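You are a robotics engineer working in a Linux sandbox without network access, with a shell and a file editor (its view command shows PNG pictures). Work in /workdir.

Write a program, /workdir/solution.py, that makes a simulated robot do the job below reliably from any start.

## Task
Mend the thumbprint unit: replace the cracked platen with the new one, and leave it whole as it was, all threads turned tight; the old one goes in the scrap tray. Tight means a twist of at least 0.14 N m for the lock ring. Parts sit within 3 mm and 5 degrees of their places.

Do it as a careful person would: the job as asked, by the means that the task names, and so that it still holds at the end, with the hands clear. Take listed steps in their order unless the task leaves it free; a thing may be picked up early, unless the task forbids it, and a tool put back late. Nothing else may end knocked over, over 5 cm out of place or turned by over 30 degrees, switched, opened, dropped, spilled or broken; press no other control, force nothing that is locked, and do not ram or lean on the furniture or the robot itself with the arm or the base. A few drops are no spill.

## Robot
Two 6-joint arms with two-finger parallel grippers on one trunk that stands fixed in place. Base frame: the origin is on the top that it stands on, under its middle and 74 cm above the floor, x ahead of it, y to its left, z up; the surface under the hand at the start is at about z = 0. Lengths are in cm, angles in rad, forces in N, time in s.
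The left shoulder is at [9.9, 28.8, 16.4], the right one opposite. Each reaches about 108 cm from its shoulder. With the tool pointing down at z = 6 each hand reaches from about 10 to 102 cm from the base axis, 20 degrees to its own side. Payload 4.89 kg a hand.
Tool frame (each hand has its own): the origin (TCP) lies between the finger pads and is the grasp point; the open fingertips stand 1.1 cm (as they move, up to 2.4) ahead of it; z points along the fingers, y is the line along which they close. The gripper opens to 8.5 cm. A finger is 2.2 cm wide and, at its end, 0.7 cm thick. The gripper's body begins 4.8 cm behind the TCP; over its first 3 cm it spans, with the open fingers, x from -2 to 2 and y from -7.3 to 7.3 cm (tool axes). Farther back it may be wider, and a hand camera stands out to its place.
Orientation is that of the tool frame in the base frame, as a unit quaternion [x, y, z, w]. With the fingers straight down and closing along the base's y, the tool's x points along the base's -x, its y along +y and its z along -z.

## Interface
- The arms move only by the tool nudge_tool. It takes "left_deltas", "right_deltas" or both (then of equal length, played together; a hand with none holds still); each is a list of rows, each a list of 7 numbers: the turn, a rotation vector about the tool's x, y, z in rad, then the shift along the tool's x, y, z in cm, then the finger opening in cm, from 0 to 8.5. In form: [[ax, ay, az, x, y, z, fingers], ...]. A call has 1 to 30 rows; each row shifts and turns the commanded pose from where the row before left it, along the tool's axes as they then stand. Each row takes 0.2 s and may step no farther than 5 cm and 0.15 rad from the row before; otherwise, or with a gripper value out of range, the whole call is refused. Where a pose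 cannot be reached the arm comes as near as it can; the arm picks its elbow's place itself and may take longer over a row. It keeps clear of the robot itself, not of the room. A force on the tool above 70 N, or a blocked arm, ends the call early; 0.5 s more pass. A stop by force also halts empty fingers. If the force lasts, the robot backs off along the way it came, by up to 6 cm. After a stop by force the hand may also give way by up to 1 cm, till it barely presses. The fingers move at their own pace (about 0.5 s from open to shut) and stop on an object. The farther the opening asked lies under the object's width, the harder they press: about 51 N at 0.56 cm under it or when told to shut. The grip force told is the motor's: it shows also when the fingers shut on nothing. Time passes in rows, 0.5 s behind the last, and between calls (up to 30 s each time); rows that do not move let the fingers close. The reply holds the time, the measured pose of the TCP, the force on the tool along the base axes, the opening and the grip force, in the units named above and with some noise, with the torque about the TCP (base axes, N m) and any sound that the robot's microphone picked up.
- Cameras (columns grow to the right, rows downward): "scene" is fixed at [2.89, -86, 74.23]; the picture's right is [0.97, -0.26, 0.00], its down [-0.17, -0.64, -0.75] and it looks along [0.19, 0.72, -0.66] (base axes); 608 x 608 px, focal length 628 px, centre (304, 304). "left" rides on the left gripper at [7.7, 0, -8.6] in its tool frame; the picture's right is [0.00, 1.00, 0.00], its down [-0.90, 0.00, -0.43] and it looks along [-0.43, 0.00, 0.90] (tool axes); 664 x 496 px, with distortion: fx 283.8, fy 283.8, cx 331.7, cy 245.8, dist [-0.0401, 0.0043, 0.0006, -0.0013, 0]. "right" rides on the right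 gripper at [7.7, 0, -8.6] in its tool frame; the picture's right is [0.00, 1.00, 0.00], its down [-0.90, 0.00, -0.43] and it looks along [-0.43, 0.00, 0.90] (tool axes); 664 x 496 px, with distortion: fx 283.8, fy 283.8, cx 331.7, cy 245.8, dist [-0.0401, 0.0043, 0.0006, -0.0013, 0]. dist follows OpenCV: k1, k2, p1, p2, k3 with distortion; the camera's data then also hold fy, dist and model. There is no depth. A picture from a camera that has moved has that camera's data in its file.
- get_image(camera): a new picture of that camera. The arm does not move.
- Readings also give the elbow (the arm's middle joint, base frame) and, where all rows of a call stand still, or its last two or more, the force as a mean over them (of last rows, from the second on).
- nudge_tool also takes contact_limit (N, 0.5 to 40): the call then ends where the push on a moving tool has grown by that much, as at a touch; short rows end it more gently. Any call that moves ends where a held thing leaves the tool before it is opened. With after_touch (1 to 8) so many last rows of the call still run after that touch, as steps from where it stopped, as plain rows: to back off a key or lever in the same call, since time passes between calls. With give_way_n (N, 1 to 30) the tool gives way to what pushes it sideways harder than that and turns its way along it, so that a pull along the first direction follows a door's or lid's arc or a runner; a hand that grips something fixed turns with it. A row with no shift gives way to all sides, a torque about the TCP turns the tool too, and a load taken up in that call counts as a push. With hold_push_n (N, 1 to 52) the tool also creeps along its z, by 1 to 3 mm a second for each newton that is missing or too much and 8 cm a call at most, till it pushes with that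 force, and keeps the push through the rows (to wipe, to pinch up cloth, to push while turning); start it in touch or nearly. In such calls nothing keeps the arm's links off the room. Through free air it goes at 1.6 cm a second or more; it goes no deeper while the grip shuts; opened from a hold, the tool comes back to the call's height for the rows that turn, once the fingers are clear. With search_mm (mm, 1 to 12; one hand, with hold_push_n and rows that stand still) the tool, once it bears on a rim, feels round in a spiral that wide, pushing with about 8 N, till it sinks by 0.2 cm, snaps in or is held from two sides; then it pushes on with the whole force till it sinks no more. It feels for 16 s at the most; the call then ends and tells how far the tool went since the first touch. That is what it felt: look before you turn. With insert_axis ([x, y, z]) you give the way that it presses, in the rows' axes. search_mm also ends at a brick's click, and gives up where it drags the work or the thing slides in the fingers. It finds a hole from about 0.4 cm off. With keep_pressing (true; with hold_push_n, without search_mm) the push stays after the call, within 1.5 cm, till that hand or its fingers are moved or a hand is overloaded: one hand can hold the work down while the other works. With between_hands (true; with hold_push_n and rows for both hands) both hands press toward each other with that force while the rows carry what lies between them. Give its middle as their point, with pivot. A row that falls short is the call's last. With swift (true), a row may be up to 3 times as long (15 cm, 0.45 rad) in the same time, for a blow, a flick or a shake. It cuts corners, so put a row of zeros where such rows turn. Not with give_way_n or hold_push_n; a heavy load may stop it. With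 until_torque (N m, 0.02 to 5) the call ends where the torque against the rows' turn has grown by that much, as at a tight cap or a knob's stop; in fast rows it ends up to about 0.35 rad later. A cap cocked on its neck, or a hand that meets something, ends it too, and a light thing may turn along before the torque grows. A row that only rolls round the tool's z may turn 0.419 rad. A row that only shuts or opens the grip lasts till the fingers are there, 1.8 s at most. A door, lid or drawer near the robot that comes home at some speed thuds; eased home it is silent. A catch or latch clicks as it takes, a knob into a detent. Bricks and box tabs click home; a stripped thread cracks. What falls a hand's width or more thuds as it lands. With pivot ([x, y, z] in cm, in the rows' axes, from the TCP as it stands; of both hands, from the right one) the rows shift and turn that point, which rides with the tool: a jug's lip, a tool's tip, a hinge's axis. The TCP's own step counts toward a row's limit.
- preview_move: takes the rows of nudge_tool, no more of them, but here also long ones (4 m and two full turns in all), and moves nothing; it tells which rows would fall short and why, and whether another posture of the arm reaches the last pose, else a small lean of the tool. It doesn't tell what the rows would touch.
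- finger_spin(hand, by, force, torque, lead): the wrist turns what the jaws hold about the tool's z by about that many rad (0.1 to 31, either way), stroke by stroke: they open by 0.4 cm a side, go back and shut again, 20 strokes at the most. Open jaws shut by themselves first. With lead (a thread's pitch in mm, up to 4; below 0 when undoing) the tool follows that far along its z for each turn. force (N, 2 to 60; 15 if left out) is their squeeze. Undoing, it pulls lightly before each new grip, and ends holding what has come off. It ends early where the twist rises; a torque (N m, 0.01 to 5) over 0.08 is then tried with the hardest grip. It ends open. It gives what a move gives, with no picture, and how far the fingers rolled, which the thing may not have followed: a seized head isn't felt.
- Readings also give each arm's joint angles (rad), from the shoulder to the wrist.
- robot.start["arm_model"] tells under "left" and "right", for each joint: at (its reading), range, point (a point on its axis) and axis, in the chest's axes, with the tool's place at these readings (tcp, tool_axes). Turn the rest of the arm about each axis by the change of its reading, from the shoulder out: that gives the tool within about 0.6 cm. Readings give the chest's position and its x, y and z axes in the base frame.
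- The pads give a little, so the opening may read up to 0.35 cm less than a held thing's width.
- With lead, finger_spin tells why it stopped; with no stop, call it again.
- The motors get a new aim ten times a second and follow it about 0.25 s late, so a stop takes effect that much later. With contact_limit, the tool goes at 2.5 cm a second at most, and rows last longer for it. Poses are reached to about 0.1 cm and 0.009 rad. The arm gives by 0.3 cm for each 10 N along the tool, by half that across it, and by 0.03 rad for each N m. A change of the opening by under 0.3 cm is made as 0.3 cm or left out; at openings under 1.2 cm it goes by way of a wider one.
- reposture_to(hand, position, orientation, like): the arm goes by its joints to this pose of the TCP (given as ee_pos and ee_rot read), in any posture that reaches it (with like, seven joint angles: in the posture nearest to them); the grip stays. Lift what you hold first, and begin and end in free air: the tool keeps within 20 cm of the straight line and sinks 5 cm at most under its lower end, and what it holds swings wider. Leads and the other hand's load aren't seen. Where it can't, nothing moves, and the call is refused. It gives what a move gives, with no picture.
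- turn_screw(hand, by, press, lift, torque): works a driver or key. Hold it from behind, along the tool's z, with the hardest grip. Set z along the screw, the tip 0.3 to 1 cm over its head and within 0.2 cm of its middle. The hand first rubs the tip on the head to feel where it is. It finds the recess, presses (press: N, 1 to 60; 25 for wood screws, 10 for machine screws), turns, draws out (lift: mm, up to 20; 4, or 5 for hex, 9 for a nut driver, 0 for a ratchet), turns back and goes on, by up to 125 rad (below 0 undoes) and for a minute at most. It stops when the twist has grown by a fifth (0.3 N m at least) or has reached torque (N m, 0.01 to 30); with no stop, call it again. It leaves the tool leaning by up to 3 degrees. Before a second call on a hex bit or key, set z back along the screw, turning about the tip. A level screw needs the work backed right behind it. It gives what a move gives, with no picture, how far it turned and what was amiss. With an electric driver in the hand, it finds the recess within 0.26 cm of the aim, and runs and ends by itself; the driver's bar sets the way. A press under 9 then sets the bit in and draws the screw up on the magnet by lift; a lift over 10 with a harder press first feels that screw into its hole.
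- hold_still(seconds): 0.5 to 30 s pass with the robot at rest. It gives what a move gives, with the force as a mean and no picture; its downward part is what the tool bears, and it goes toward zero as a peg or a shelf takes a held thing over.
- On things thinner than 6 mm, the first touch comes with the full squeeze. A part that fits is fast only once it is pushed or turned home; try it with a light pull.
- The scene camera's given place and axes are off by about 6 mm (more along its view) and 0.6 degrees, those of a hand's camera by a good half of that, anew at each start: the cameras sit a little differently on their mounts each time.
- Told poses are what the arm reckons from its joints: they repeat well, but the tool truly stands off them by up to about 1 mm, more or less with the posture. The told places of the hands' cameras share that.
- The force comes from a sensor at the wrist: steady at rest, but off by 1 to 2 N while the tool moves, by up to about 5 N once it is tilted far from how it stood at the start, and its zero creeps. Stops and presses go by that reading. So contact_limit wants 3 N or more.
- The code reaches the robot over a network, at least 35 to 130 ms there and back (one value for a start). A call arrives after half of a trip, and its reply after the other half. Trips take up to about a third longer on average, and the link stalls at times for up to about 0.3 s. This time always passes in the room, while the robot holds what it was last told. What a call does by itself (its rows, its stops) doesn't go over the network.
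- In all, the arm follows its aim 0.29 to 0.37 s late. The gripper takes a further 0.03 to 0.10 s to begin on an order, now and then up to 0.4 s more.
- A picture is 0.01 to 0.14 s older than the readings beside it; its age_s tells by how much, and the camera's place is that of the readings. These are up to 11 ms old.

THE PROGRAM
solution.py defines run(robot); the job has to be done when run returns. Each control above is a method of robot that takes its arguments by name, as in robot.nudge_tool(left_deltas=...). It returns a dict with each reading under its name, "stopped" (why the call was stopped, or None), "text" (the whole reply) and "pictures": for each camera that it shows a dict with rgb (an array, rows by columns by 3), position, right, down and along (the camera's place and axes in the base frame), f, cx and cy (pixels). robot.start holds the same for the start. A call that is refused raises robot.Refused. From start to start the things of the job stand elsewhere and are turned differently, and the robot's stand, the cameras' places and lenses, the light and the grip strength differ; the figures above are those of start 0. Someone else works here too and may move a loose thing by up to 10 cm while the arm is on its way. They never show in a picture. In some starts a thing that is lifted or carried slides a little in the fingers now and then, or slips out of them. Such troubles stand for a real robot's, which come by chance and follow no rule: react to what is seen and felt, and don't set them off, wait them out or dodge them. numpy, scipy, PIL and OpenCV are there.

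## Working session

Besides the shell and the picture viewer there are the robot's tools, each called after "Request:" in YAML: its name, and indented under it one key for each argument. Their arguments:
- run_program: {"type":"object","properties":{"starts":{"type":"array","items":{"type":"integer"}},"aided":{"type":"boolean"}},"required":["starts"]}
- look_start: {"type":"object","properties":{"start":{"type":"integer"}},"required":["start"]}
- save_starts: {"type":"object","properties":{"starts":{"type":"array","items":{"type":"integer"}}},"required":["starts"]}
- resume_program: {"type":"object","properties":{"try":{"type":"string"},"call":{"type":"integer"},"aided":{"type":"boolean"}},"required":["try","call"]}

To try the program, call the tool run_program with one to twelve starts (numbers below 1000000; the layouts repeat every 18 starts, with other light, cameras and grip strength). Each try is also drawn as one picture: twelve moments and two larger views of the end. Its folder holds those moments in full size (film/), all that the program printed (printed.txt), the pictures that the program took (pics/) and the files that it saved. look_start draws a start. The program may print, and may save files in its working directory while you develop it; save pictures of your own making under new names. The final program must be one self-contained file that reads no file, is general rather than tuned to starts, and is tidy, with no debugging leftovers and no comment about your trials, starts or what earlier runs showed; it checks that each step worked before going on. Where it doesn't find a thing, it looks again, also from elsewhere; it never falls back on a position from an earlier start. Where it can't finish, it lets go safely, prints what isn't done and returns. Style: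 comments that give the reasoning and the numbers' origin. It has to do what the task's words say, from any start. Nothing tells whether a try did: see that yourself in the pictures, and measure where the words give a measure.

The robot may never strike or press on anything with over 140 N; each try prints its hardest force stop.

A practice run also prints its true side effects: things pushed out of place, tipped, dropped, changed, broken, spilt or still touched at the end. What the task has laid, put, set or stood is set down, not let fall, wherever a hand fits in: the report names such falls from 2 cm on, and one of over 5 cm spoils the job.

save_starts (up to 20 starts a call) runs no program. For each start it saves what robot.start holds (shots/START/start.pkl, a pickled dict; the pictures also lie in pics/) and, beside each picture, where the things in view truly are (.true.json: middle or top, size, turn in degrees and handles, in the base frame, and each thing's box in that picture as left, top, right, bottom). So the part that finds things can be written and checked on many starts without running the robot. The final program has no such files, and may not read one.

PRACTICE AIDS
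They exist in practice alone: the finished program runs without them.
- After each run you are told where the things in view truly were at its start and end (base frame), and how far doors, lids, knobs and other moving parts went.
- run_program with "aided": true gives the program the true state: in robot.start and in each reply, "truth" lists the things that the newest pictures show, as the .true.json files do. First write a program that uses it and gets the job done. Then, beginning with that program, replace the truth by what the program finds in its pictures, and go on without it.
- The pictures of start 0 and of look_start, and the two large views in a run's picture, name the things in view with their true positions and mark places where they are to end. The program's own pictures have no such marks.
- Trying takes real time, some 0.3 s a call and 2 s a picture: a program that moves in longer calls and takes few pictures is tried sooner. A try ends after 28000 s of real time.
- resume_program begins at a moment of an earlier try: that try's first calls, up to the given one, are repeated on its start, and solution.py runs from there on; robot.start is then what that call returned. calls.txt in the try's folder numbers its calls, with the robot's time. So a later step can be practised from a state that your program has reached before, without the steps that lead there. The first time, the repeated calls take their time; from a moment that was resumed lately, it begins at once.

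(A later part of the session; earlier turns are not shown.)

```bash
cd /workdir && wc -l dev/src/*.py && cat dev/src/a_head.py dev/src/b_geo.py
```

```text
   22 dev/src/a_head.py
  473 dev/src/b_geo.py
  256 dev/src/c_hand.py
  220 dev/src/d_bench.py
  214 dev/src/e_handling.py
  248 dev/src/f_job.py
 1433 total
"""Replace the cracked platen of the thumbprint unit.

The unit is a stack: a square finger guide pushed on over a brass lock ring, which is screwed on over
a rubber seal, which clings to the glass of the platen, which lies loose in the neck. One hand takes
the stack apart and builds it again round the new platen. The other pulls the cracked platen out of
the seal and lays it in the tray.

The fits leave about half a millimetre, far less than the hand cameras' mounts are known to. So the
working hand first finds its camera's true mount from views all round the unit. From then on each
thing is placed by fitting its outline to the edges in a picture, right before it is touched.

Units are cm, rad, N and N m. A pose is a 4 x 4 matrix in the base frame.
"""
from collections import namedtuple
from contextlib import suppress
from functools import partial
from itertools import combinations, islice, product

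import cv2
import numpy as np
from scipy.spatial.transform import Rotation


# ---------------------------------------------------------------------------------------------------
# Poses

X, Y, Z = np.eye(3)


def pose_of(place=(0, 0, 0), turn=(0, 0, 0)):
    """The pose at a place, turned by a rotation vector."""
    pose = np.eye(4)
    pose[:3, :3] = Rotation.from_rotvec(np.array(turn, float)).as_matrix()
    pose[:3, 3] = place
    return pose


def moved(pose, points):
    return np.asarray(points, float) @ pose[:3, :3].T + pose[:3, 3]


def shifted(pose, by):
    return pose_of(by) @ pose


def apart(first, second):
    """The level distance between places."""
    return np.linalg.norm((first - second)[..., :2], axis=-1)


def yaw_of(pose):
    return np.arctan2(pose[1, 0], pose[0, 0])


def lean_of(pose):
    """The angle between a pose's z and the vertical."""
    return np.arccos(np.clip(pose[2, 2], -1, 1))


def wrapped(angle, period=2 * np.pi):
    return (angle + period / 2) % period - period / 2


def grid(half, step, first=X, second=Y):
    """The shifts of a square raster in the plane of two directions."""
    run = np.arange(-round(half / step), round(half / step) + 1) * step
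    return (run[:, None, None] * first + run[None, :, None] * second).reshape(-1, 3)


# ---------------------------------------------------------------------------------------------------
# The things. Each is a list of convex shapes, stacked about the middle of its foot. The
# sizes were measured in close pictures, and between the fingers.

# cue: the step in red, green and blue on entering the outline (None: any step).
# solid: whether the shape hides those behind it; a rim drawn on a face does not.
Shape = namedtuple('Shape', 'points cue solid')

DARK, BLUE, GREEN = (-0.4, -0.65, -0.65), (-0.7, -0.15, 0.7), (-0.8, 0.55, 0.25)
BRASS, ORANGE, RED = (0.5, 0.3, -0.8), (0.7, -0.25, -0.65), (0.5, -0.6, -0.6)


def drum(diameter, *heights):
    around = np.linspace(0, 2 * np.pi, 72, endpoint=False)
    return np.array([[diameter / 2 * np.cos(a), diameter / 2 * np.sin(a), z] for z in heights for a in around])


def block(length, width, low, high, rounding=0.0):
    corners = np.array([[a * (length / 2 - rounding), b * (width / 2 - rounding), z]
                        for a in (-1, 1) for b in (-1, 1) for z in (low + rounding, high - rounding)])
    if not rounding:
        return corners
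    ball = np.concatenate([drum(2 * np.cos(a), np.sin(a))[::6] for a in np.linspace(-np.pi / 2, np.pi / 2, 7)])
    return (corners[:, None] + rounding * ball).reshape(-1, 3)


def raised(shapes, by):
    return [shape._replace(points=shape.points + by * Z) for shape in shapes]


def rim(diameter, z):
    return Shape(drum(diameter, z), None, False)


def platen_shapes(cue, bare=1.8):
    """A glass with a rounded edge on a metal foot, which mirrors its surroundings and so has no colour."""
    return [Shape(np.r_[drum(2.17, bare, 3.08), drum(1.98, 3.18)], cue, True), Shape(drum(2.78, 0, 1.8), None, True)]


class Thing:
    """colour: a test on a pixel's log(green / red), log(blue / green) and log brightness against the table.
    period: the turn after which it looks the same (0: round).  seat: its foot's height in the unit.
    grip: the height over its foot of the spot that the fingers aim at; their tips go 0.6 cm past it.
    """

    def __init__(self, name, shapes, colour, period=0.0, grip=0.0, seat=0.0):
        self.name, self.shapes, self.colour, self.period, self.grip, self.seat = name, shapes, colour, period, grip, seat
        self.points = np.concatenate([shape.points for shape in shapes])
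        self.width, _, self.height = np.ptp(self.points, axis=0)
        self.middle = self.height / 2 * Z
        self.radius = np.linalg.norm(self.points[:, :2], axis=1).max()
        self.opening = self.width + 1.7
        self.tops = np.concatenate([grid(0.5, 0.125) * np.ptp(shape.points, axis=0) + shape.points[:, 2].max() * Z
                                    for shape in shapes if shape.solid])


UNIT = Thing('unit', [Shape(block(8.04, 8.04, 1.33, 5.04, 0.46), BLUE, True), Shape(block(13, 12, 0, 1.47, 0.3), DARK, True)],
             lambda green, blue, light: (green + blue > 0.33) & (blue > 0.14), np.pi)
TRAY = Thing('scrap tray', [Shape(block(13, 10, 0, 2.8, 0.3), RED, True)],
             lambda green, blue, light: (green < -0.5) & (blue > -0.45), np.pi)
GUIDE = Thing('finger guide', [rim(2.73, 3.85), Shape(block(5.5, 5.5, 0, 3.85), DARK, True), rim(4.7, 0)],
              lambda green, blue, light: (light < -0.3) & (abs(green + 0.1) < 0.22) & (abs(blue) < 0.3),
              np.pi / 2, grip=1.6, seat=5.0)
RING = Thing('lock ring', [rim(2.35, 2.85), Shape(drum(4.38, 0, 2.85), BRASS, True), rim(3.55, 0)],
             lambda green, blue, light: (green > -0.6) & (blue < -0.45), grip=1.35, seat=5.6)
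# The fingertips stop just above the seal's foot, so that it can be set on the table.
SEAL = Thing('seal', [rim(2.29, 0.8), Shape(drum(3.4, 0, 0.8), ORANGE, True)],
             lambda green, blue, light: (green < -0.5) & (blue < -0.4), grip=0.72, seat=7.3)
# A platen is held by its metal foot, with the fingertips just above the 0.8 cm that sink into the neck.
NEW = Thing('new platen', [*platen_shapes(GREEN), rim(2.78, 1.8)], lambda green, blue, light: (green > 0.33) & (blue < -0.13), grip=1.6, seat=5.5)
OLD = Thing('cracked platen', platen_shapes(BRASS),
            lambda green, blue, light: (abs(green + 0.1) < 0.17) & (abs(blue + 0.45) < 0.25), grip=1.6, seat=5.5)
# The seal clings to the glass, so it brings the cracked platen along.
PAIR = Thing('seal with the cracked platen', [*platen_shapes(None, 2.6), *raised(SEAL.shapes[1:], 1.8)],
             SEAL.colour, grip=2.3, seat=5.5)
WHOLE = Thing('unit', raised(GUIDE.shapes[1:2], GUIDE.seat) + UNIT.shapes, UNIT.colour, np.pi)
STACK = block(5.6, 5.6, 5, 9)  # the room on the unit that its parts may fill


# ---------------------------------------------------------------------------------------------------
# Pictures

# The hand camera's nominal pose in the tool frame, as the robot's readings give it.
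CAMERA = pose_of((7.68, 0, -8.56), -np.radians(25.47) * Y) @ pose_of(turn=np.pi / 2 * Z)


def tip_ahead(opening):
    """How far the fingertips stand ahead of the TCP; they swing forward as they close."""
    return np.interp(opening, [0, 3.0, 4.4, 5.5, 8.5], [2.41, 2.39, 2.23, 2.04, 1.12])


class View:
    """A hand camera's picture, with the tool's pose and the camera's correction (mount) that go with it."""

    def __init__(self, picture, tcp, opening, mount):
        self.rgb = cv2.GaussianBlur(picture['rgb'].astype(np.float32), (0, 0), 0.7)
        self.focal = np.array([picture['f'], picture['fy']])
        self.centre = np.array([picture['cx'], picture['cy']])
        self.lens = np.array(picture['dist'], float)
        self.opening = opening
        red, green, blue = np.log(cv2.GaussianBlur(self.rgb, (0, 0), 1.0) + 6).transpose(2, 0, 1)
        self.tints = green - red, blue - green, green - np.median(green[:250])  # the upper half is mostly table
        # The picture's axes have more digits than the tool's quaternion, but its place wanders by
        # over a millimetre against the TCP's, and it is by the TCP that the arm is steered.
        axes = Rotation.from_matrix(np.array([picture['right'], picture['down'], picture['along']]).T)
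        self.tool = pose_of(tcp, axes.as_rotvec()) @ pose_of(turn=Rotation.from_matrix(CAMERA[:3, :3].T).as_rotvec())
        self.set_mount(mount)

    def set_mount(self, mount):
        self.camera = self.tool @ CAMERA @ pose_of(mount[:3], mount[3:])

    def project(self, points):
        seen = (points - self.camera[:3, 3]) @ self.camera[:3, :3]
        x, y = (seen[..., k] / np.maximum(seen[..., 2], 0.5) for k in (0, 1))
        r = np.minimum(x * x + y * y, 4.0)  # beyond the picture's corners the lens formula folds back
        k1, k2, p1, p2, k3 = self.lens
        bent = np.stack([x * k + 2 * p1 * x * y + p2 * (r + 2 * x * x),
                         y * k + 2 * p2 * x * y + p1 * (r + 2 * y * y)], -1)
        return bent * self.focal + self.centre

    def at_height(self, pixels, z):
        """Where the rays through these pixels come down to the height z."""
        flat = (np.reshape(pixels, (-1, 1, 2)) - self.centre) / self.focal
        flat = cv2.undistortPoints(flat, np.eye(3), self.lens)[:, 0]
        rays = np.c_[flat, np.ones(len(flat))] @ self.camera[:3, :3].T
        return self.camera[:3, 3] + rays * ((z - self.camera[2, 3]) / np.minimum(rays[:, 2:], -0.05))

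    def cover(self, mask, points, margin=3):
        hull = cv2.convexHull(np.round(self.project(points)).astype(np.int32))
        cv2.fillConvexPoly(mask, hull, 1)
        if margin:
            cv2.polylines(mask, [hull], True, 1, 2 * margin)
        return mask

    def hidden(self, *clouds):
        """A mask of the picture's border, the gripper, and what these point clouds span."""
        mask = np.ones(self.rgb.shape[:2], np.uint8)
        mask[4:-4, 4:-4] = 0
        half, tip = self.opening / 2, tip_ahead(self.opening)
        pad = [[x, y, z] for x in (-1.15, 1.15) for y in (half, half + 0.8) for z in (tip, tip - 4)]
        link = [[x, half + y, tip - 1.6] for x in (-1.2, 1.2) for y in (0.7, 1.4)]
        link += [[x, y, z] for x in (-2, 2) for y, z in ((half + 0.2, tip - 4.2), (half + 3.5, tip - 4.2), (7.5, -5.5))]
        for side in ([1, 1, 1], [1, -1, 1]):
            self.cover(mask, moved(self.tool, np.multiply(pad, side)))
            self.cover(mask, moved(self.tool, np.multiply(link, side)))
        self.cover(mask, moved(self.tool, block(4, 15, -7, -5.2)))
        for cloud in clouds:
            self.cover(mask, cloud, 5)
        return mask

    def bare_table(self):
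        """Where the picture shows the teal table top, or a glare so wide and even that only it can be."""
        green, blue, light = self.tints
        teal = (green > 0.025) & (green < 0.33) & (blue > -0.2) & (blue < 0.1) & (light > -0.7)
        glare = cv2.erode(self.rgb[..., 1], np.ones((15, 15))) > 215
        return cv2.morphologyEx((teal | glare).astype(np.uint8), cv2.MORPH_OPEN, np.ones((9, 9))) > 0


def lookup(image, pixels):
    """The image's nearest values; pixels outside take those of its border."""
    pixels = np.clip(np.round(pixels).astype(int), 0, [image.shape[1] - 1, image.shape[0] - 1])
    return image[pixels[..., 1], pixels[..., 0]]


# ---------------------------------------------------------------------------------------------------
# Fitting outlines to edges

def nearest_first(view, shapes, pose):
    eye = (view.camera[:3, 3] - pose[:3, 3]) @ pose[:3, 2]
    return sorted(shapes, key=lambda shape: (round(max(shape.points[:, 2].min() - eye, eye - shape.points[:, 2].max(), 0), 3),
                                             shape.solid))


def outline(view, shapes, pose, mask):
    """Points every 3 px along the visible outlines: their places on the thing, outward normals and cues."""
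    mask = mask.copy()
    found = []
    for shape in nearest_first(view, shapes, pose):
        cloud = moved(pose, shape.points)
        pixels = view.project(cloud)
        first = cv2.convexHull(pixels.astype(np.float32), returnPoints=False)[:, 0]
        second = np.roll(first, -1)
        sides = pixels[second] - pixels[first]
        lengths = np.linalg.norm(sides, axis=1) + 1e-9
        ends = np.cumsum(lengths)
        along = np.arange(1.5, min(ends[-1], 3000), 3.0)
        k = np.searchsorted(ends, along)
        rest = ((ends[k] - along) / lengths[k])[:, None]
        points = shape.points[first[k]] * rest + shape.points[second[k]] * (1 - rest)
        normals = np.c_[sides[k, 1], -sides[k, 0]] / lengths[k, None]
        cues = np.tile(shape.cue or (0, 0, 0), (len(k), 1))
        found.append(np.c_[points, normals, cues][lookup(mask, view.project(moved(pose, points))) == 0])
        if shape.solid:
            view.cover(mask, cloud)
    return np.split(np.concatenate(found), [3, 5], axis=1)


def contrast(steps, cues):
    """How strong colour steps (..., point, rgb) are in the sense of each point's cue."""
    return np.where(cues.any(axis=1), (steps * cues).sum(-1), 0.7 * np.linalg.norm(steps, axis=-1))


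def nearest_edges(view, pixels, normals, cues, reach):
    """For each outline point the best edge within reach (px) across it, and a weight for its strength."""
    run = np.arange(-reach - 1.5, reach + 1.6, 0.5)
    across = pixels + run[:, None, None] * normals
    profile = np.mean([cv2.remap(view.rgb, (across + side * normals[:, ::-1] * [-1, 1]).astype(np.float32), None,
                                 cv2.INTER_LINEAR) for side in (-1.2, 0, 1.2)], axis=0)
    strength = contrast(profile[:-2] - profile[2:], cues)
    before, here, after = strength[:-2], strength[1:-1], strength[2:]
    peaks = np.where((here >= before) & (here > after), here, 0)
    best = np.argmax(peaks * np.exp(-0.5 * (run[2:-2, None] / reach) ** 2), axis=0), np.arange(len(pixels))
    bend = np.minimum(before[best] - 2 * here[best] + after[best], -1e-6)
    offset = run[2:-2][best[0]] + 0.25 * np.clip((before[best] - after[best]) / bend, -1, 1)
    # Grain makes steps of up to 2 grey levels a pixel; from 6 on an edge is beyond doubt.
    return pixels + offset[:, None] * normals, np.clip((peaks[best] - 2) / 4, 0, 1)


def coarse(views, masks, shapes, poses, shifts):
    """Each of these poses at the shift where its outline lies on the most edge; the best come first."""
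    scores = np.zeros((len(poses), len(shifts)))
    for view, mask in zip(views, masks):
        slopes = np.stack(np.gradient(cv2.GaussianBlur(view.rgb, (0, 0), 1.2), axis=(1, 0)), axis=2)
        slopes[mask > 0] = 0
        for pose, score in zip(poses, scores):
            found = outline(view, shapes, pose, mask)
            points, normals, cues = (part[::len(part) * len(views) // 250 + 1] for part in found)
            if len(points) >= 10:
                steps = np.einsum('spac,pa->spc', lookup(slopes, view.project(moved(pose, points) + shifts[:, None])), -normals)
                score += np.sqrt(np.clip(contrast(steps, cues) - 1, 0, 12)).mean(axis=1)
    return [shifted(poses[k], shifts[scores[k].argmax()]) for k in np.argsort(-scores.max(axis=1))]


def fit(views, masks, shapes, pose, spread=(1, 1, 0, 0, 0, 0.1), about=None, mount=None, reaches=(5, 3, 2, 1.5)):
    """Move a pose till its outline lies on the edges in all these views.

    spread says how far it may plausibly shift along and turn about the axes of the frame about (0: not
    at all); left out, they let it slide on the table. With a mount, that is corrected too, in place.
    Returns the pose and the share of the outline that has an edge within a pixel.
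    """
    about = pose_of(pose[:3, 3]) if about is None else about
    within = np.linalg.inv(about) @ pose
    # The mounts are told to be off by a good 3 mm and 0.3 degrees.
    spread = np.r_[spread, [0.4] * 3 + [0.006] * 3 if mount is not None else []]
    free = np.flatnonzero(spread)
    change = np.zeros(len(spread))

    def posed(change):
        if mount is not None:
            for view in views:
                view.set_mount(mount + change[6:])
        return about @ pose_of(change[:3], change[3:6]) @ within

    def misses(change):
        now = posed(change)
        return np.concatenate([((view.project(moved(now, points)) - edges) * normals).sum(axis=1)
                               for view, points, normals, edges, _ in pairs])

    for reach in reaches:
        now, pairs = posed(change), []
        for view, mask in zip(views, masks):
            points, normals, cues = outline(view, shapes, now, mask)
            if len(points) >= 10:
                pairs.append((view, points, normals,
                              *nearest_edges(view, view.project(moved(now, points)), normals, cues, reach)))
        if not pairs:
            return pose, 0.0
        sure = np.concatenate([pair[-1] for pair in pairs])
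        for _ in range(4):  # Gauss-Newton steps in units of the spread, with stray edges weighted down
            miss = misses(change)
            slope = np.stack([(misses(change + 1e-3 * spread * np.eye(len(spread))[k]) - miss) * 1e3 for k in free], 1)
            weight = sure / (1 + (miss / max(0.4, reach / 3)) ** 2)
            change[free] -= spread[free] * np.linalg.solve(slope.T @ (slope * weight[:, None]) + np.eye(len(free)),
                                                           slope.T @ (miss * weight) + change[free] / spread[free])
    share = np.mean((np.abs(misses(change)) < 1.0) & (sure > 0.25))
    pose = posed(change)
    if mount is not None:
        mount += change[6:]
    return pose, share


# ---------------------------------------------------------------------------------------------------
# Finding things

def patches(view, thing, mask):
    """The middles and the sizes (px) of the picture's patches of a thing's colour."""
    found = cv2.morphologyEx((thing.colour(*view.tints) & (mask == 0)).astype(np.uint8), cv2.MORPH_OPEN, np.ones((2, 2)))
    _, _, stats, centres = cv2.connectedComponentsWithStats(cv2.morphologyEx(found, cv2.MORPH_CLOSE, np.ones((9, 9))))
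    return zip(centres[1:], np.sqrt(stats[1:, cv2.CC_STAT_AREA]))


def likeness(view, thing, pose, mask):
    """How well the thing's colour fills its coloured shapes and keeps out of their surroundings (0 to 1)."""
    covered, expected = np.zeros_like(mask), np.zeros(mask.shape, bool)
    for shape in nearest_first(view, thing.shapes, pose):
        before = covered.copy()
        if shape.solid:
            view.cover(covered, moved(pose, shape.points), 0)
        if shape.cue and (shape.cue != DARK or thing is GUIDE):
            expected |= covered > before
    near = view.cover(covered, moved(pose, thing.points), 10) > mask
    found = thing.colour(*view.tints)
    return (found & expected)[near].sum() / max((found | expected)[near].sum(), 30)


def merit(views, masks, thing, pose, share):
    """A fit's worth, from 0 to 2: edges alone are fooled by a neighbour's, and colour alone is too blurred."""
    return share + np.mean([likeness(view, thing, pose, mask) for view, mask in zip(views, masks)])


def sightings(view, thing, mask):
    """The poses at which this picture shows the thing standing on the table, each with its share of edge."""
    found = []
    for centre, size in patches(view, thing, mask):
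        middle = view.at_height(centre, 0.6 * thing.height)[0]
        distance = np.linalg.norm(middle - view.camera[:3, 3])
        pixel = distance / view.focal[0]
        if distance > 75 or not 0.22 * thing.width < size * pixel < 1.8 * thing.width:
            continue
        poses = [pose_of(middle * [1, 1, 0], yaw * Z) for yaw in np.arange(0, thing.period or 0.1, np.pi / 24)]
        shifts = grid(0.5 + 0.2 * thing.width, max(2.5 * pixel, 0.03 * thing.width))
        guess = coarse([view], [mask], thing.shapes, poses, shifts)[0]
        # Till the camera's mount is known, things may seem to stand half a centimetre too high or low.
        pose, share = fit([view], [mask], thing.shapes, guess, (1, 1, 0.4, 0, 0, 0.1))
        # The leaflet has pictures of all the parts; the real ones have table round them.
        inner, outer = (view.cover(mask.copy(), moved(pose, thing.points), margin) for margin in (8, 24))
        around = outer > inner
        if share > 0.45 and likeness(view, thing, pose, mask) > 0.25 and view.bare_table()[around].sum() > 0.2 * around.sum():
            found.append((share, shifted(pose, -pose[2, 3] * Z)))
    return sorted(found, key=lambda sighting: -sighting[0])


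def agreed(found):
    """The best of the sightings that another view bears out, in a list that is empty if there is none.

    A picture of a thing on the leaflet seems to stand elsewhere from each viewpoint.
    """
    support = [sum(share for share, other in found if np.linalg.norm((other - pose)[:3, 3]) < 2) + 0.1 * own for own, pose in found]
    return [found[np.argmax(support)][1]] if found and max(support) > 1.25 else []


def alike(thing, pose, to):
    """Of the poses in which a thing looks like this, the one that is turned most like another."""
    turn = pose[:3, :3].T @ to[:3, :3]
    spin = np.arctan2(turn[1, 0] - turn[0, 1], turn[0, 0] + turn[1, 1])
    return pose @ pose_of(turn=(spin - wrapped(spin, thing.period) if thing.period else spin) * Z)


def crossings(views, masks, thing):
    """The places, at whatever height, where rays to patches of a thing's colour meet; the surest first."""
    rays = [(view.camera[:3, 3], view.at_height(centre, 0)[0] - view.camera[:3, 3], size / view.focal[0])
            for view, mask in zip(views, masks) for centre, size in patches(view, thing, mask) if size > 4]
    points = []
    for (here, way, size), (there, other, other_size) in combinations(rays, 2):
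        if np.linalg.norm(there - here) > 5:
            far = np.linalg.lstsq(np.c_[way, -other], there - here, rcond=None)[0]
            ends = np.array([here + far[0] * way, there + far[1] * other])
            sizes = far * [size * np.linalg.norm(way), other_size * np.linalg.norm(other)] / thing.width
            if np.linalg.norm(ends[0] - ends[1]) < 1.2 and -1 < ends[0, 2] < 12 and 0.25 < sizes.min() and sizes.max() < 1.5:
                points.append(ends.mean(axis=0))
    points = np.reshape(points, (-1, 3))
    while len(points):
        near = np.linalg.norm(points[:, None] - points, axis=2) < 2.5
        group = near[near.sum(axis=1).argmax()]
        yield np.median(points[group], axis=0)
        points = points[~group]


def tumbled(views, masks, thing, place):
    """The pose of a part that lies anyhow, its coloured shape near a place; returns it with its merit."""
    middle = next(shape.points.mean(axis=0) for shape in thing.shapes if shape.cue)
    # The seal is the same either way up.
    tilts = (0, 0.35, 0.7, 1.15, np.pi / 2) + ((np.pi,) if thing is not SEAL else ())
    poses = [pose_of(place, heading * Z) @ pose_of(turn=tilt * Y) @ pose_of(-middle, spin * Z)
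             for tilt in tilts for heading in np.linspace(0, 2 * np.pi, int(1 + 19 * np.sin(tilt)), endpoint=False)
             for spin in np.arange(0, thing.period or 0.1, 0.27)]
    shifts = (grid(1.0, 0.2)[:, None] + np.linspace(-1, 1, 9)[:, None] * Z).reshape(-1, 3)
    fits = [fit(views, masks, thing.shapes, guess, (0.5, 0.5, 0.5, 0.2, 0.2, 0.2), pose_of(moved(guess, middle)), reaches=(6, 4, 2.5, 1.5))
            for guess in coarse(views, masks, thing.shapes, poses, shifts)[:10]]
    return max(((pose, merit(views, masks, thing, pose, share)) for pose, share in fits), key=lambda one: one[1])


def in_fingers(view, thing, pose, carried):
    """The pose of a held part that was last known at this one."""
    views, masks, twist = [view], [view.hidden()], 0.02 * bool(thing.period)
    pads = shifted(view.tool, moved(pose, thing.grip * Z) - view.tool[:3, 3])
    # Its height in the fingers is known from taking it, and better than one picture can tell.
    best, share = fit(views, masks, thing.shapes, pose, (0.3, 0.1, 0, 0, 0, twist), pads)
    found = [(merit(views, masks, thing, best, share), best)]
    if carried:  # it may have slid down the pads, and turned between them
        poses = [pads @ pose_of(turn=tilt * Y) @ np.linalg.inv(pads) @ pose for tilt in np.arange(-0.4, 0.41, 0.1)]
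        for guess in [pose] + coarse(views, masks, thing.shapes, poses, grid(1.0, 0.1, pads[:3, 0], pads[:3, 2]) - 0.9 * Z)[:5]:
            slid, share = fit(views, masks, thing.shapes, guess, (0.5, 0.1, 0.5, 0, 0.2, twist), pads)
            rise = (slid - pose)[2, 3]
            doubt = 0.12 + 0.3 * lean_of(np.linalg.inv(pose) @ slid) + 0.4 * max(rise, 0)
            found.append((merit(views, masks, thing, slid, share) - doubt, slid))
    return max(found, key=lambda one: one[0])[1]


class Table:
    """A map in cells of 1 cm: where bare table has been seen, and where only something else."""

    CELLS = np.stack([*np.meshgrid(np.arange(-15.0, 70), np.arange(-60.0, 61), indexing='ij'), np.zeros((85, 121))], -1)

    def __init__(self):
        self.seen = np.zeros(self.CELLS.shape[:2], bool)
        self.bare = self.seen.copy()

    def add(self, view):
        # One ray that reaches the table proves a cell bare, whatever hides it from other sides.
        pixels = view.project(self.CELLS)
        seen = (lookup(view.hidden(), pixels) == 0) & ((self.CELLS - view.camera[:3, 3]) @ view.camera[:3, 2] > 5)
        self.seen |= seen
        self.bare |= seen & lookup(view.bare_table(), pixels)

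    def shun(self, place):
        """Keep a place that has given trouble from being used again."""
        self.bare[apart(self.CELLS, place) < 1.2] = False

    def strange(self, known):
        """The cells taken by anything 3 cm wide that is none of the known (place, radius) things."""
        taken = self.seen & ~self.bare
        for place, radius in known:
            taken &= apart(self.CELLS, place) > radius
        return cv2.morphologyEx(taken.astype(np.uint8), cv2.MORPH_OPEN, np.ones((3, 3))) > 0
```

```bash
cd /workdir && cat dev/src/c_hand.py dev/src/d_bench.py
```

```text
# ---------------------------------------------------------------------------------------------------
# The hands

class Trouble(Exception):
    """A step has not worked."""


class OutOfReach(Trouble):
    def __init__(self, hand):
        super().__init__(f'the {hand.side} hand cannot get to where it is needed')
        self.hand = hand


DOWN = pose_of(turn=np.pi * Y)
STILL = np.zeros(6)
AROUND = np.arange(0, 2 * np.pi, np.pi / 8)
WRIST = 2.85          # the wrist rolls 3.05 rad either way from its middle
PITCH = -0.97, 0.62   # pitched farther, the hand's body or its camera would meet the table


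def tool_at(place, heading, pitch=0.0):
    """Fingers down and the camera looking along the heading; a pitch tips the fingers that way too."""
    return pose_of(place, heading * Z) @ pose_of(turn=-pitch * Y) @ DOWN


def heading_of(tool):
    turn = Rotation.from_matrix((tool @ DOWN)[:3, :3]).as_quat()
    return 2 * np.arctan2(turn[2], turn[3])


def turned(pose, angle, about=None):
    """A pose turned about the vertical through its own place, or through another."""
    place = pose[:3, 3] if about is None else about
    return pose_of(place, angle * Z) @ shifted(pose, -place)


def backed(tool, by):
    return tool @ pose_of(-by * Z)


def lifted(tool, height):
    """A pose raised to a height, unless it is higher already."""
    return shifted(tool, max(0, height - tool[2, 3]) * Z)


def rests(tilt):
    """The ways to set down a part that is held at a tilt: its quarter turns from upright, and the hand's pitch.

    Let go within 0.2 rad of a resting pose, it drops into that.
    """
    pitches = [(abs(turns), wrapped(turns * np.pi / 2 - tilt)) for turns in (0, 1, -1, 2)]
    return [(turns, np.clip(pitch, *PITCH)) for turns, pitch in pitches if abs(pitch - np.clip(pitch, *PITCH)) < 0.2]


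def grips(thing, pose):
    """The tool's poses for taking a part, each with a cost.

    A part is fitted from a grip along its axis. Any other grip costs a stop on the table, and another
    for each quarter turn that the hand's pitch cannot take out before that stop.
    """
    level = 0 if thing.period else np.arctan2(pose[2, 1], pose[2, 0])  # the spin at which the fingers close level
    floor = moved(pose, thing.points)[:, 2].min()
    for spin in level + np.arange(0, 6.28, thing.period or np.pi / 8):
        frame = pose @ pose_of(thing.grip * Z, spin * Z)
        tilt = np.arctan2(frame[2, 0], frame[2, 2])
        for pitch in (tilt, 0, -0.25, 0.25, -0.5, *PITCH):
            if abs(frame[2, 1]) < 0.3 and PITCH[0] <= pitch <= PITCH[1]:
                held = wrapped(tilt - pitch)
                stops = 0 if thing is OLD or abs(held) < 0.1 else 1 + rests(held)[0][0]
                tool = backed(frame @ tool_at(0 * Z, 0, -held), 1.8)
                corner = moved(tool, [[-1.1, 0, 2.4], [1.1, 0, 2.4]])[:, 2].min()
                yield 6 * stops + 2 * abs(pitch) + 10 * abs(frame[2, 1]), shifted(tool, max(0, floor + 0.12 - corner) * Z)


class Hand:
    def __init__(self, robot, side, readings):
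        self.robot, self.side, self.readings = robot, side, readings
        self.base = np.array(robot.start['arm_model'][side]['point'][0]) * [1, 1, 0]
        self.outward = np.sign(self.base[1])
        self.hub = tool_at((28, 12 * self.outward, 20), -0.6 * self.outward)  # in the open, amid its reach
        self.mount = np.zeros(6)
        self.calibrated = False
        self.zero = np.zeros(6)
        self.opening = 8.5
        self.held = None     # the thing in the fingers,
        self.grasp = None    # and its pose in the tool frame
        self.dropped = None  # a thing that has slipped out, and its pose then

    def reads(self, name):
        return np.array(self.readings[f'{self.side}_{name}'], float)

    @property
    def pose(self):
        return pose_of(self.reads('ee_pos'), Rotation.from_quat(self.reads('ee_rot')).as_rotvec())

    @property
    def load(self):
        return self.pose @ self.grasp

    @property
    def lowest(self):
        """The height of the held part's lowest point, or of the fingertips."""
        return moved(self.load, self.held.points)[:, 2].min() if self.held else self.pose[2, 3] - 2.5

    @property
    def tilt(self):
        """The angle between the held part's axis and the fingers."""
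        return np.arctan2(self.grasp[0, 2], -self.grasp[2, 2])

    @property
    def wrench(self):
        """Force and torque since the last tare; the third is how hard the hand bears down."""
        return np.r_[self.reads('force'), self.reads('moment')] - self.zero

    def tare(self):
        """Take the readings for no load; the sensor's zero creeps, and shifts with the tool's lean."""
        self.zero = np.r_[self.reads('force'), self.reads('moment')]

    # ----- The arm's shape. Its links' lengths are those of robot.start['arm_model'].

    def middle(self, place):
        """The heading that leaves the wrist mid-range: the arm's plane passes 13.3 cm beside the tool."""
        away = (place - self.base)[:2]
        return np.arctan2(away[1], away[0]) + self.outward * np.arcsin(13.3 / max(13.3, np.linalg.norm(away)))

    def heading(self, tool):
        """A pose's heading, counted so that the wrist gets there without passing its stop."""
        middle = self.middle(tool[:3, 3])
        return middle + wrapped(heading_of(tool) - middle)

    def cramp(self, tool):
        """A cost for the wrist, 24 cm behind the TCP, being about as near to the arm's base as it can come."""
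        return 2 * max(0, 26.5 - apart(backed(tool, 24)[:3, 3], self.base))

    def balls(self, tool, opening):
        """The arm's end as balls (x, y, z, radius): fingers, knuckles, body, flange, camera and wrist joints."""
        finger = opening / 2 + 0.4, tip_ahead(opening) - 1
        centres = moved(tool, [[0, -finger[0], finger[1]], [0, *finger], [0, -5, -5], [0, 5, -5],
                               [0, 0, -10], [0, 0, -17], [7.7, 0, -10], [0, 0, -24.2]])
        plane = self.middle(centres[-1])
        across = np.array([-np.sin(plane), np.cos(plane), 0])
        link = np.cross(tool[:3, 2], across)
        joint = centres[-1] - 10 * link / max(np.linalg.norm(link), 0.1)
        return np.c_[np.r_[centres, [joint, joint + 12.7 * self.outward * across]], [1.1, 1.1, 2.3, 2.3, 4.5, 4.5, 3.5, 5.5, 5.5, 6]]

    def holding(self, place, heading, pitch):
        """The pose that has the held part's middle over a place, and its lowest point at that height."""
        tool = tool_at(0 * Z, heading, pitch)
        load = tool @ self.grasp
        return shifted(tool, place - np.r_[moved(load, self.held.middle)[:2], moved(load, self.held.points)[:, 2].min()])

    # ----- Moving

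    def path(self, start, end, step=3.0):
        first, last = self.heading(start), self.heading(end)
        tilts = [Rotation.from_matrix((turned(tool, -heading) @ DOWN)[:3, :3]).as_rotvec()
                 for tool, heading in ((start, first), (end, last))]
        way = end[:3, 3] - start[:3, 3]
        count = int(max(np.linalg.norm(way) / step, (abs(last - first) + np.linalg.norm(tilts[1] - tilts[0])) / 0.14)) + 1
        return [pose_of(start[:3, 3] + s * way, (first + s * (last - first)) * Z)
                @ pose_of(turn=tilts[0] + s * (tilts[1] - tilts[0])) @ DOWN for s in np.linspace(0, 1, count + 1)]

    def rows(self, poses):
        steps = [np.linalg.inv(before) @ after for before, after in zip(poses, poses[1:])]
        return [[*Rotation.from_matrix(step[:3, :3]).as_rotvec(), *step[:3, 3]] for step in steps]

    def rows_by(self, way, step):
        return self.rows(self.path(self.pose, shifted(self.pose, way), step))

    def deltas(self, rows):
        return {f'{self.side}_deltas': [[*map(float, row), float(self.opening)] for row in rows]}

    def play(self, rows, **options):
        """Run rows of six numbers; returns why they were stopped, if they were."""
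        for k in range(0, len(rows), 30):
            reply = self.robot.nudge_tool(**self.deltas(rows[k:k + 30]), **options)
            self.readings.update(reply)
            if self.held and not self.holds(self.held):
                self.dropped, self.held = (self.held, self.load), None
                raise Trouble(f'the {self.dropped[0].name} slipped out of the fingers')
            if reply['stopped']:
                return reply['stopped']
        return None

    def holds(self, thing):
        # The fingers are told to shut. A part that has slid may be left held by a narrower place.
        return self.reads('finger_gap') > 0.6 * thing.width

    def fingers(self, opening):
        self.opening = opening
        self.play([STILL])

    def go(self, *targets, step=3.0):
        """Move through free air, and make sure of having arrived."""
        for target in targets:
            for _ in range(3):  # a long way, or one begun under load, ends a few millimetres off
                if self.off(target) < 0.2:
                    break
                stopped = self.play(self.rows(self.path(self.pose, target, min(step, 2.0) if self.held else step)) + [STILL])
                # Fingers that only pressed on a part are said to lose it as they leave.
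                if stopped and 'held thing' not in stopped:
                    raise Trouble(f'the {self.side} hand was stopped on its way')
            if self.off(target) > 0.5:
                raise Trouble(f'the {self.side} hand could not get to {np.round(target[:3, 3])}')

    def off(self, target):
        """How far the hand is from a pose, taken at the TCP and at two points 3 cm from it."""
        points = [0 * Z, 3 * Z, 3 * X]
        return np.linalg.norm(moved(self.pose, points) - moved(target, points), axis=1).max()

    def settle(self, target):
        """Take up the joints' play of about a millimetre, by adding what is missing till it is gone."""
        for _ in range(4):
            if self.off(target) < 0.04:
                break
            self.play(self.rows(self.path(self.pose, target, 1.0)) + [STILL])

    def feel(self, way, limit, step=0.2):
        """Shift the hand by a vector; returns whether it met a force of limit first."""
        return bool(self.play(self.rows_by(way, step), contact_limit=limit))

    def press(self, force, goal):
        """Bear straight down toward a place till the push reaches a force."""
        for _ in range(60):
            if self.wrench[2] >= force or self.pose[2, 3] <= goal[2]:
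                break
            # The joints' play shifts as they move and take load, so each step steers back to the line,
            # but leaves the hand the 0.15 cm that it gives sideways for each 10 N.
            step = 0.7 * (goal - self.pose[:3, 3] + 0.015 * self.wrench[:3])
            step[2] = -0.1 if force < 10 else -0.17  # each mm past the touch adds 3 N
            self.play(self.rows_by(step, 1.0) + [STILL])
        note('pressed', self.pose[:3, 3] - goal, self.wrench)

    def ease(self):
        """Take a push or pull off again; the arm gives 0.3 cm for each 10 N, and a little more for its play."""
        if abs(self.wrench[2]) > 2:
            self.play(self.rows_by(0.035 * self.wrench[2] * Z, 0.4) + [STILL])

    def roll(self, angle, step, lead=0.0, **options):
        """Turn about the fingers' axis, clockwise from above, going down by lead for each rad."""
        count = int(abs(angle) / step) + 1
        return self.play([np.r_[Z, lead * Z] * angle / count] * count + [STILL], **options)

    def reaches(self, *targets):
        """Whether the arm can go on through these poses; it knows its own body, but not the room."""
        poses = [self.pose]
        for target in targets:
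            way = self.path(poses[-1], target)
            poses += [way[k] for k in np.unique(np.linspace(0, len(way) - 1, 30 // len(targets) + 1).astype(int))[1:]]
        return not any('fall short' in key for key in self.robot.preview_move(**self.deltas(self.rows(poses))))

    def look(self):
        picture = self.robot.get_image(camera=self.side)['pictures'][self.side]
        return View(picture, self.reads('ee_pos'), float(self.reads('finger_gap')), self.mount)


# ---------------------------------------------------------------------------------------------------
# Knowing the table, and moving over it

HIGH = 34.0   # the TCP's height for looking round: the leaflet, the tallest thing here, stands 27 cm
CLEAR = 10.2  # things are carried with their foot at this height, 1.3 cm over the whole unit
SIDES = (-2.3, -0.8, 0.8, 2.3)  # four headings, off the wrist's middle, that see a thing from all round
# The trunk between the arms, as columns (x, y, top).
TRUNK = np.array([[x, y, 10.0] for x in range(-10, 7, 2) for y in (-3, 3)] + [[x, 0, 60.0] for x in (-6, -3, 0)])


class Bench:
    def __init__(self, robot):
        readings = dict(robot.start)
        self.hands = [Hand(robot, side, readings) for side in ('right', 'left')]
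        self.hand, self.helper = self.hands
        self.table = Table()
        self.fixed = TRUNK                # columns that the hands keep away from
        self.stack = [PAIR, RING, GUIDE]  # what sits in the unit, from the bottom up
        self.at = {}                      # the last known poses of the other things that no hand holds,
        self.unsure = set()               # and which of them may no longer lie like that

    def where(self, thing):
        return shifted(self.at[UNIT], thing.seat * Z) if thing in self.stack else self.at[thing]

    # ----- Moving

    def obstacles(self, but=None):
        return np.concatenate([self.fixed] + [moved(pose, thing.tops) for thing, pose in self.at.items() if thing is not but])

    def crowding(self, hand, tool, opening, columns):
        """A cost for coming within 3 cm of the obstacles or, but for the fingers, the table; a touch costs 9."""
        balls = hand.balls(tool, opening)
        gaps = balls[:, None, :3] - columns
        gaps[..., 2] = np.maximum(gaps[..., 2], 0)
        room = np.linalg.norm(gaps, axis=2).min(axis=1)
        room[2:] = np.minimum(room[2:], balls[2:, 2])
        return np.sum(np.maximum(3 + balls[:, 3] - room, 0) ** 3) / 3

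    def choose(self, hand, options, opening, but=None):
        """Of these (cost, pose) the cheapest in reach, counting in the want of room and the wrist's turn."""
        columns, now, ranked = self.obstacles(but), hand.heading(hand.pose), []
        for cost, tool in options:
            crowding, heading = self.crowding(hand, tool, opening, columns), hand.heading(tool)
            if crowding < 25 and abs(heading - hand.middle(tool[:3, 3])) < WRIST:
                ranked.append((cost + crowding + hand.cramp(tool) + 0.2 * abs(heading - now), tool))
        for _, tool in sorted(ranked, key=lambda option: option[0])[:40]:
            if hand.reaches(lifted(hand.pose, 16), hand.hub, lifted(tool, 16), shifted(tool, -0.5 * Z)):
                note('chose', len(ranked), _, tool[:3, 3], hand.heading(tool), lean_of(tool @ DOWN))
                return tool
        raise OutOfReach(hand)

    def travel(self, hand, target):
        """Go up, across and down to a pose, by a way that has room for the camera to swing round."""
        start = hand.pose
        headings = np.array([hand.heading(start), hand.heading(target)])
        if apart(start[:3, 3], target[:3, 3]) < 1.5 and np.ptp(headings) < 0.2 and start[:3, 2] @ target[:3, 2] > 0.98:
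            return hand.go(target)
        ways, columns = [], self.obstacles()
        for cost, height in ((0, CLEAR + start[2, 3] - hand.lowest), (3, HIGH)):
            first, last = lifted(start, height), lifted(target, height)
            ways += [(cost, [first, last]), (cost + 2, [first, lifted(hand.hub, height), last])]
            for share in (0, 0.5, 1):
                place = first[:3, 3] + share * (last - first)[:3, 3]
                if np.abs(headings - hand.middle(place)).max() < WRIST:
                    ways.append((cost + 0.5, [first, *(shifted(end, place - end[:3, 3]) for end in (first, last)), last]))
        ways.sort(key=lambda way: way[0] + max(self.crowding(hand, tool, hand.reads('finger_gap'), columns)
                                               for leg in zip(way[1], way[1][1:]) for tool in hand.path(*leg)))
        return hand.go(*next((way for _, way in ways if hand.reaches(*way, target)), ways[0][1]), target)

    def stand_by(self, hand):
        self.travel(hand, tool_at((34, 46 * hand.outward, HIGH + 2), 0))

    def look_at(self, hand, place, turn, height, back=0.0):
        """A view of a place, at a heading this far off the wrist's middle; from farther off if need be."""
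        heading = hand.middle(place) + turn
        over = place * [1, 1, 0] + (-back * np.cos(heading), -back * np.sin(heading), height)
        options = [(0.6 * np.linalg.norm(aside) + 0.4 * up, tool_at(over + aside + up * Z, heading))
                   for aside in grid(8, 8) for up in (0, 8, 16) if height + up <= HIGH + 4]
        self.travel(hand, self.choose(hand, options, hand.opening))
        hand.play([STILL])
        return hand.look()

    # ----- Finding things

    def survey(self):
        """Find the unit, the tray and the new platen, map the table, and settle which hand works."""
        for hand in self.hands:
            hand.go(lifted(hand.pose, HIGH + 2))
        # The hand that is farther out on its own side moves last, and so is not in the other's way.
        order = sorted(self.hands, key=lambda hand: hand.outward * hand.pose[1, 3])
        seen = {UNIT: [], TRAY: [], NEW: []}
        for count, (x, y, turn) in enumerate([(32, 16, 0), (20, 16, 0), (16, 12, 1.2), (26, 30, 0), (18, 14, -1.2), (42, 18, 0)]):
            for hand in order:
                hand.go(tool_at((x, hand.outward * y, HIGH), -hand.outward * turn))
            for hand in order:
                view = hand.look()
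                self.table.add(view)
                for thing in seen:
                    seen[thing] += sightings(view, self.looks(thing), view.hidden())
            found = {thing: pose for thing in seen for pose in agreed(seen[thing])}
            if count and len(found) == len(seen):
                break
        else:
            raise Trouble('not found: ' + ', '.join(thing.name for thing in seen if thing not in found))
        self.at = found
        self.map_fixed()
        self.hand, self.helper = self.hands if found[UNIT][1, 3] + found[NEW][1, 3] < 10 else self.hands[::-1]
        self.stand_by(self.helper)

    def looks(self, thing):
        return WHOLE if thing is UNIT and GUIDE in self.stack else thing

    def map_fixed(self):
        """Take whatever else covers the table to be shaped like the leaflet, which leans back from the robot.

        That rises by 2 cm for each cm behind its front edge, up to 27 cm.
        """
        known = [(pose[:3, 3], thing.radius + 2) for thing, pose in self.at.items()]
        strange = self.table.strange(known + [(hand.base, 13) for hand in self.hands] + [(-2 * X, 10)])
        cells = self.table.CELLS[::2, ::2][strange[::2, ::2]]
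        offsets = cells[:, None] - cells
        behind = np.where((np.abs(offsets[..., 1]) < 7) & (offsets[..., 0] < 20), offsets[..., 0], 0).max(axis=1, initial=0)
        self.fixed = np.r_[TRUNK, cells + np.minimum(4 + 2 * behind, 27)[:, None] * Z]

    def find(self, hand, thing):
        """Look at the unit or the tray from above, and follow it if it has been moved."""
        for turn in (0, 0, 1.5, -1.5, 0.8, -0.8):
            pose = self.at[thing]
            view = self.look_at(hand, pose[:3, 3], turn, 22)
            mask = view.hidden(moved(hand.load, hand.held.points)) if hand.held else view.hidden()
            for _, seen in sightings(view, self.looks(thing), mask):
                note('find', thing.name, seen[:2, 3], np.degrees(yaw_of(seen)), _)
                if apart(seen[:3, 3], pose[:3, 3]) < 15:
                    self.at[thing] = alike(thing, seen, pose)
                    self.unsure.discard(thing)
                    if apart(seen[:3, 3], pose[:3, 3]) < 2:
                        return
                    break
        raise Trouble(f'the {thing.name} is not to be seen')

    def calibrate(self):
        """Fit the camera's mount and the unit's pose together, to views from four sides and two heights."""
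        hand, mount = self.hand, np.zeros(6)
        self.find(hand, UNIT)
        pose = self.at[UNIT]
        views = [self.look_at(hand, pose[:3, 3], turn, height) for height, sides in ((13, SIDES), (19, SIDES[::-1])) for turn in sides]
        masks = [view.hidden() if GUIDE in self.stack else view.hidden(moved(pose, STACK)) for view in views]
        pose, share = fit(views, masks, self.looks(UNIT).shapes, pose, mount=mount, reaches=(20, 14, 9, 5, 3, 2, 1.5))
        note('calibrated', mount, share)
        if share < 0.75:
            raise Trouble('the views of the unit do not agree')
        self.at[UNIT], hand.mount, hand.calibrated = pose, mount, True
        if not self.helper.calibrated:
            for view in views:
                self.table.add(view)
            self.map_fixed()

    def locate(self, thing):
        """Search for a part that has been dropped or moved, and measure how it lies."""
        hand, last, unit = self.hand, self.at[thing][:3, 3], self.at[UNIT][:3, 3]
        hand.opening = 8.5
        self.at[thing] = shifted(self.at[thing], -20 * Z)  # out of the obstacles' way till it is found
        views, tried = [], []
        stations = np.array([[x, y, 0] for x, y in ((22, 0), (14, -18), (14, 18), (36, -18), (36, 18))], float)
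        for station in (last, *sorted(stations, key=partial(apart, last))):
            views += [self.look_at(hand, station, turn, HIGH - 4 if views else 20) for turn in SIDES]
            # The robot and the leaflet have patches of the parts' colours; only the unit can hold one up high.
            places = [place for place in islice(crossings(views, [view.hidden() for view in views], thing), 12)
                      if apart(self.fixed, place).min() > 1.5 and min(apart(arm.base, place) for arm in self.hands) > 8.5
                      and (place[2] < 5 or apart(place, unit) < 10)][:3]
            if apart(unit, last) < 5:  # fallen back into the unit, it may not stand out by its colour
                places.append(unit + thing.seat * Z + thing.middle)
            for place in sorted(places, key=partial(apart, last)):
                if all(np.linalg.norm(place - other) > 2 for other in tried):
                    tried.append(place)
                    if self.measure(thing, place):
                        return
        raise Trouble(f'the {thing.name} is nowhere to be seen')

    def measure(self, thing, place):
        """Look closely at a place from all round; returns whether the part is there."""
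        views = [self.look_at(self.hand, place, turn, max(13, place[2] + 9), 4) for turn in SIDES]
        masks = [view.hidden() for view in views]
        place = next((other for other in crossings(views, masks, thing) if np.linalg.norm(other - place) < 3), place)
        pose, worth = tumbled(views, masks, thing, place)
        note('measured', thing.name, place, pose[:3, 3], np.degrees(lean_of(pose)), worth)
        if worth > 1.0:
            self.at[thing] = alike(thing, pose, self.at[thing])
            self.unsure.discard(thing)
        return worth > 1.0

    # ----- Measuring again, right before a touch

    def see(self, thing, view, *hiding):
        """Measure a thing where it should be; whatever stands loose may have been shifted."""
        views, masks, pose = [view], [view.hidden(*hiding)], self.at[thing]
        fits = [fit(views, masks, thing.shapes, pose)]
        if fits[0][1] < 0.8:
            turns = np.arange(-0.3, 0.31, 0.04) if thing.period or lean_of(pose) > 0.1 else [0]
            guess = coarse(views, masks, thing.shapes, [turned(pose, turn) for turn in turns], grid(1.8, 0.12))[0]
            fits.append(fit(views, masks, thing.shapes, guess))
        worth, pose = max(((merit(views, masks, thing, *one), one[0]) for one in fits), key=lambda one: one[0])
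        note('see', thing.name, pose[:2, 3], np.degrees(yaw_of(pose)), worth, [round(float(one[1]), 2) for one in fits])
        if worth < (1.2 if thing is UNIT else 0.9):
            self.unsure.add(thing)
            raise Trouble(f'the {thing.name} is not where it was')
        self.at[thing] = pose
        return pose

    def see_unit(self, view, *hiding):
        return self.see(UNIT, view, moved(self.at[UNIT], STACK), *hiding)

    def see_held(self, hand, view, carried=True):
        """Measure how the held part sits in the fingers; returns its pose."""
        pose = in_fingers(view, hand.held, view.tool @ hand.grasp, carried)
        note('held', hand.held.name, (np.linalg.inv(view.tool) @ pose - hand.grasp)[:3, 3], np.degrees(hand.tilt))
        hand.grasp = np.linalg.inv(view.tool) @ pose
        return pose
```

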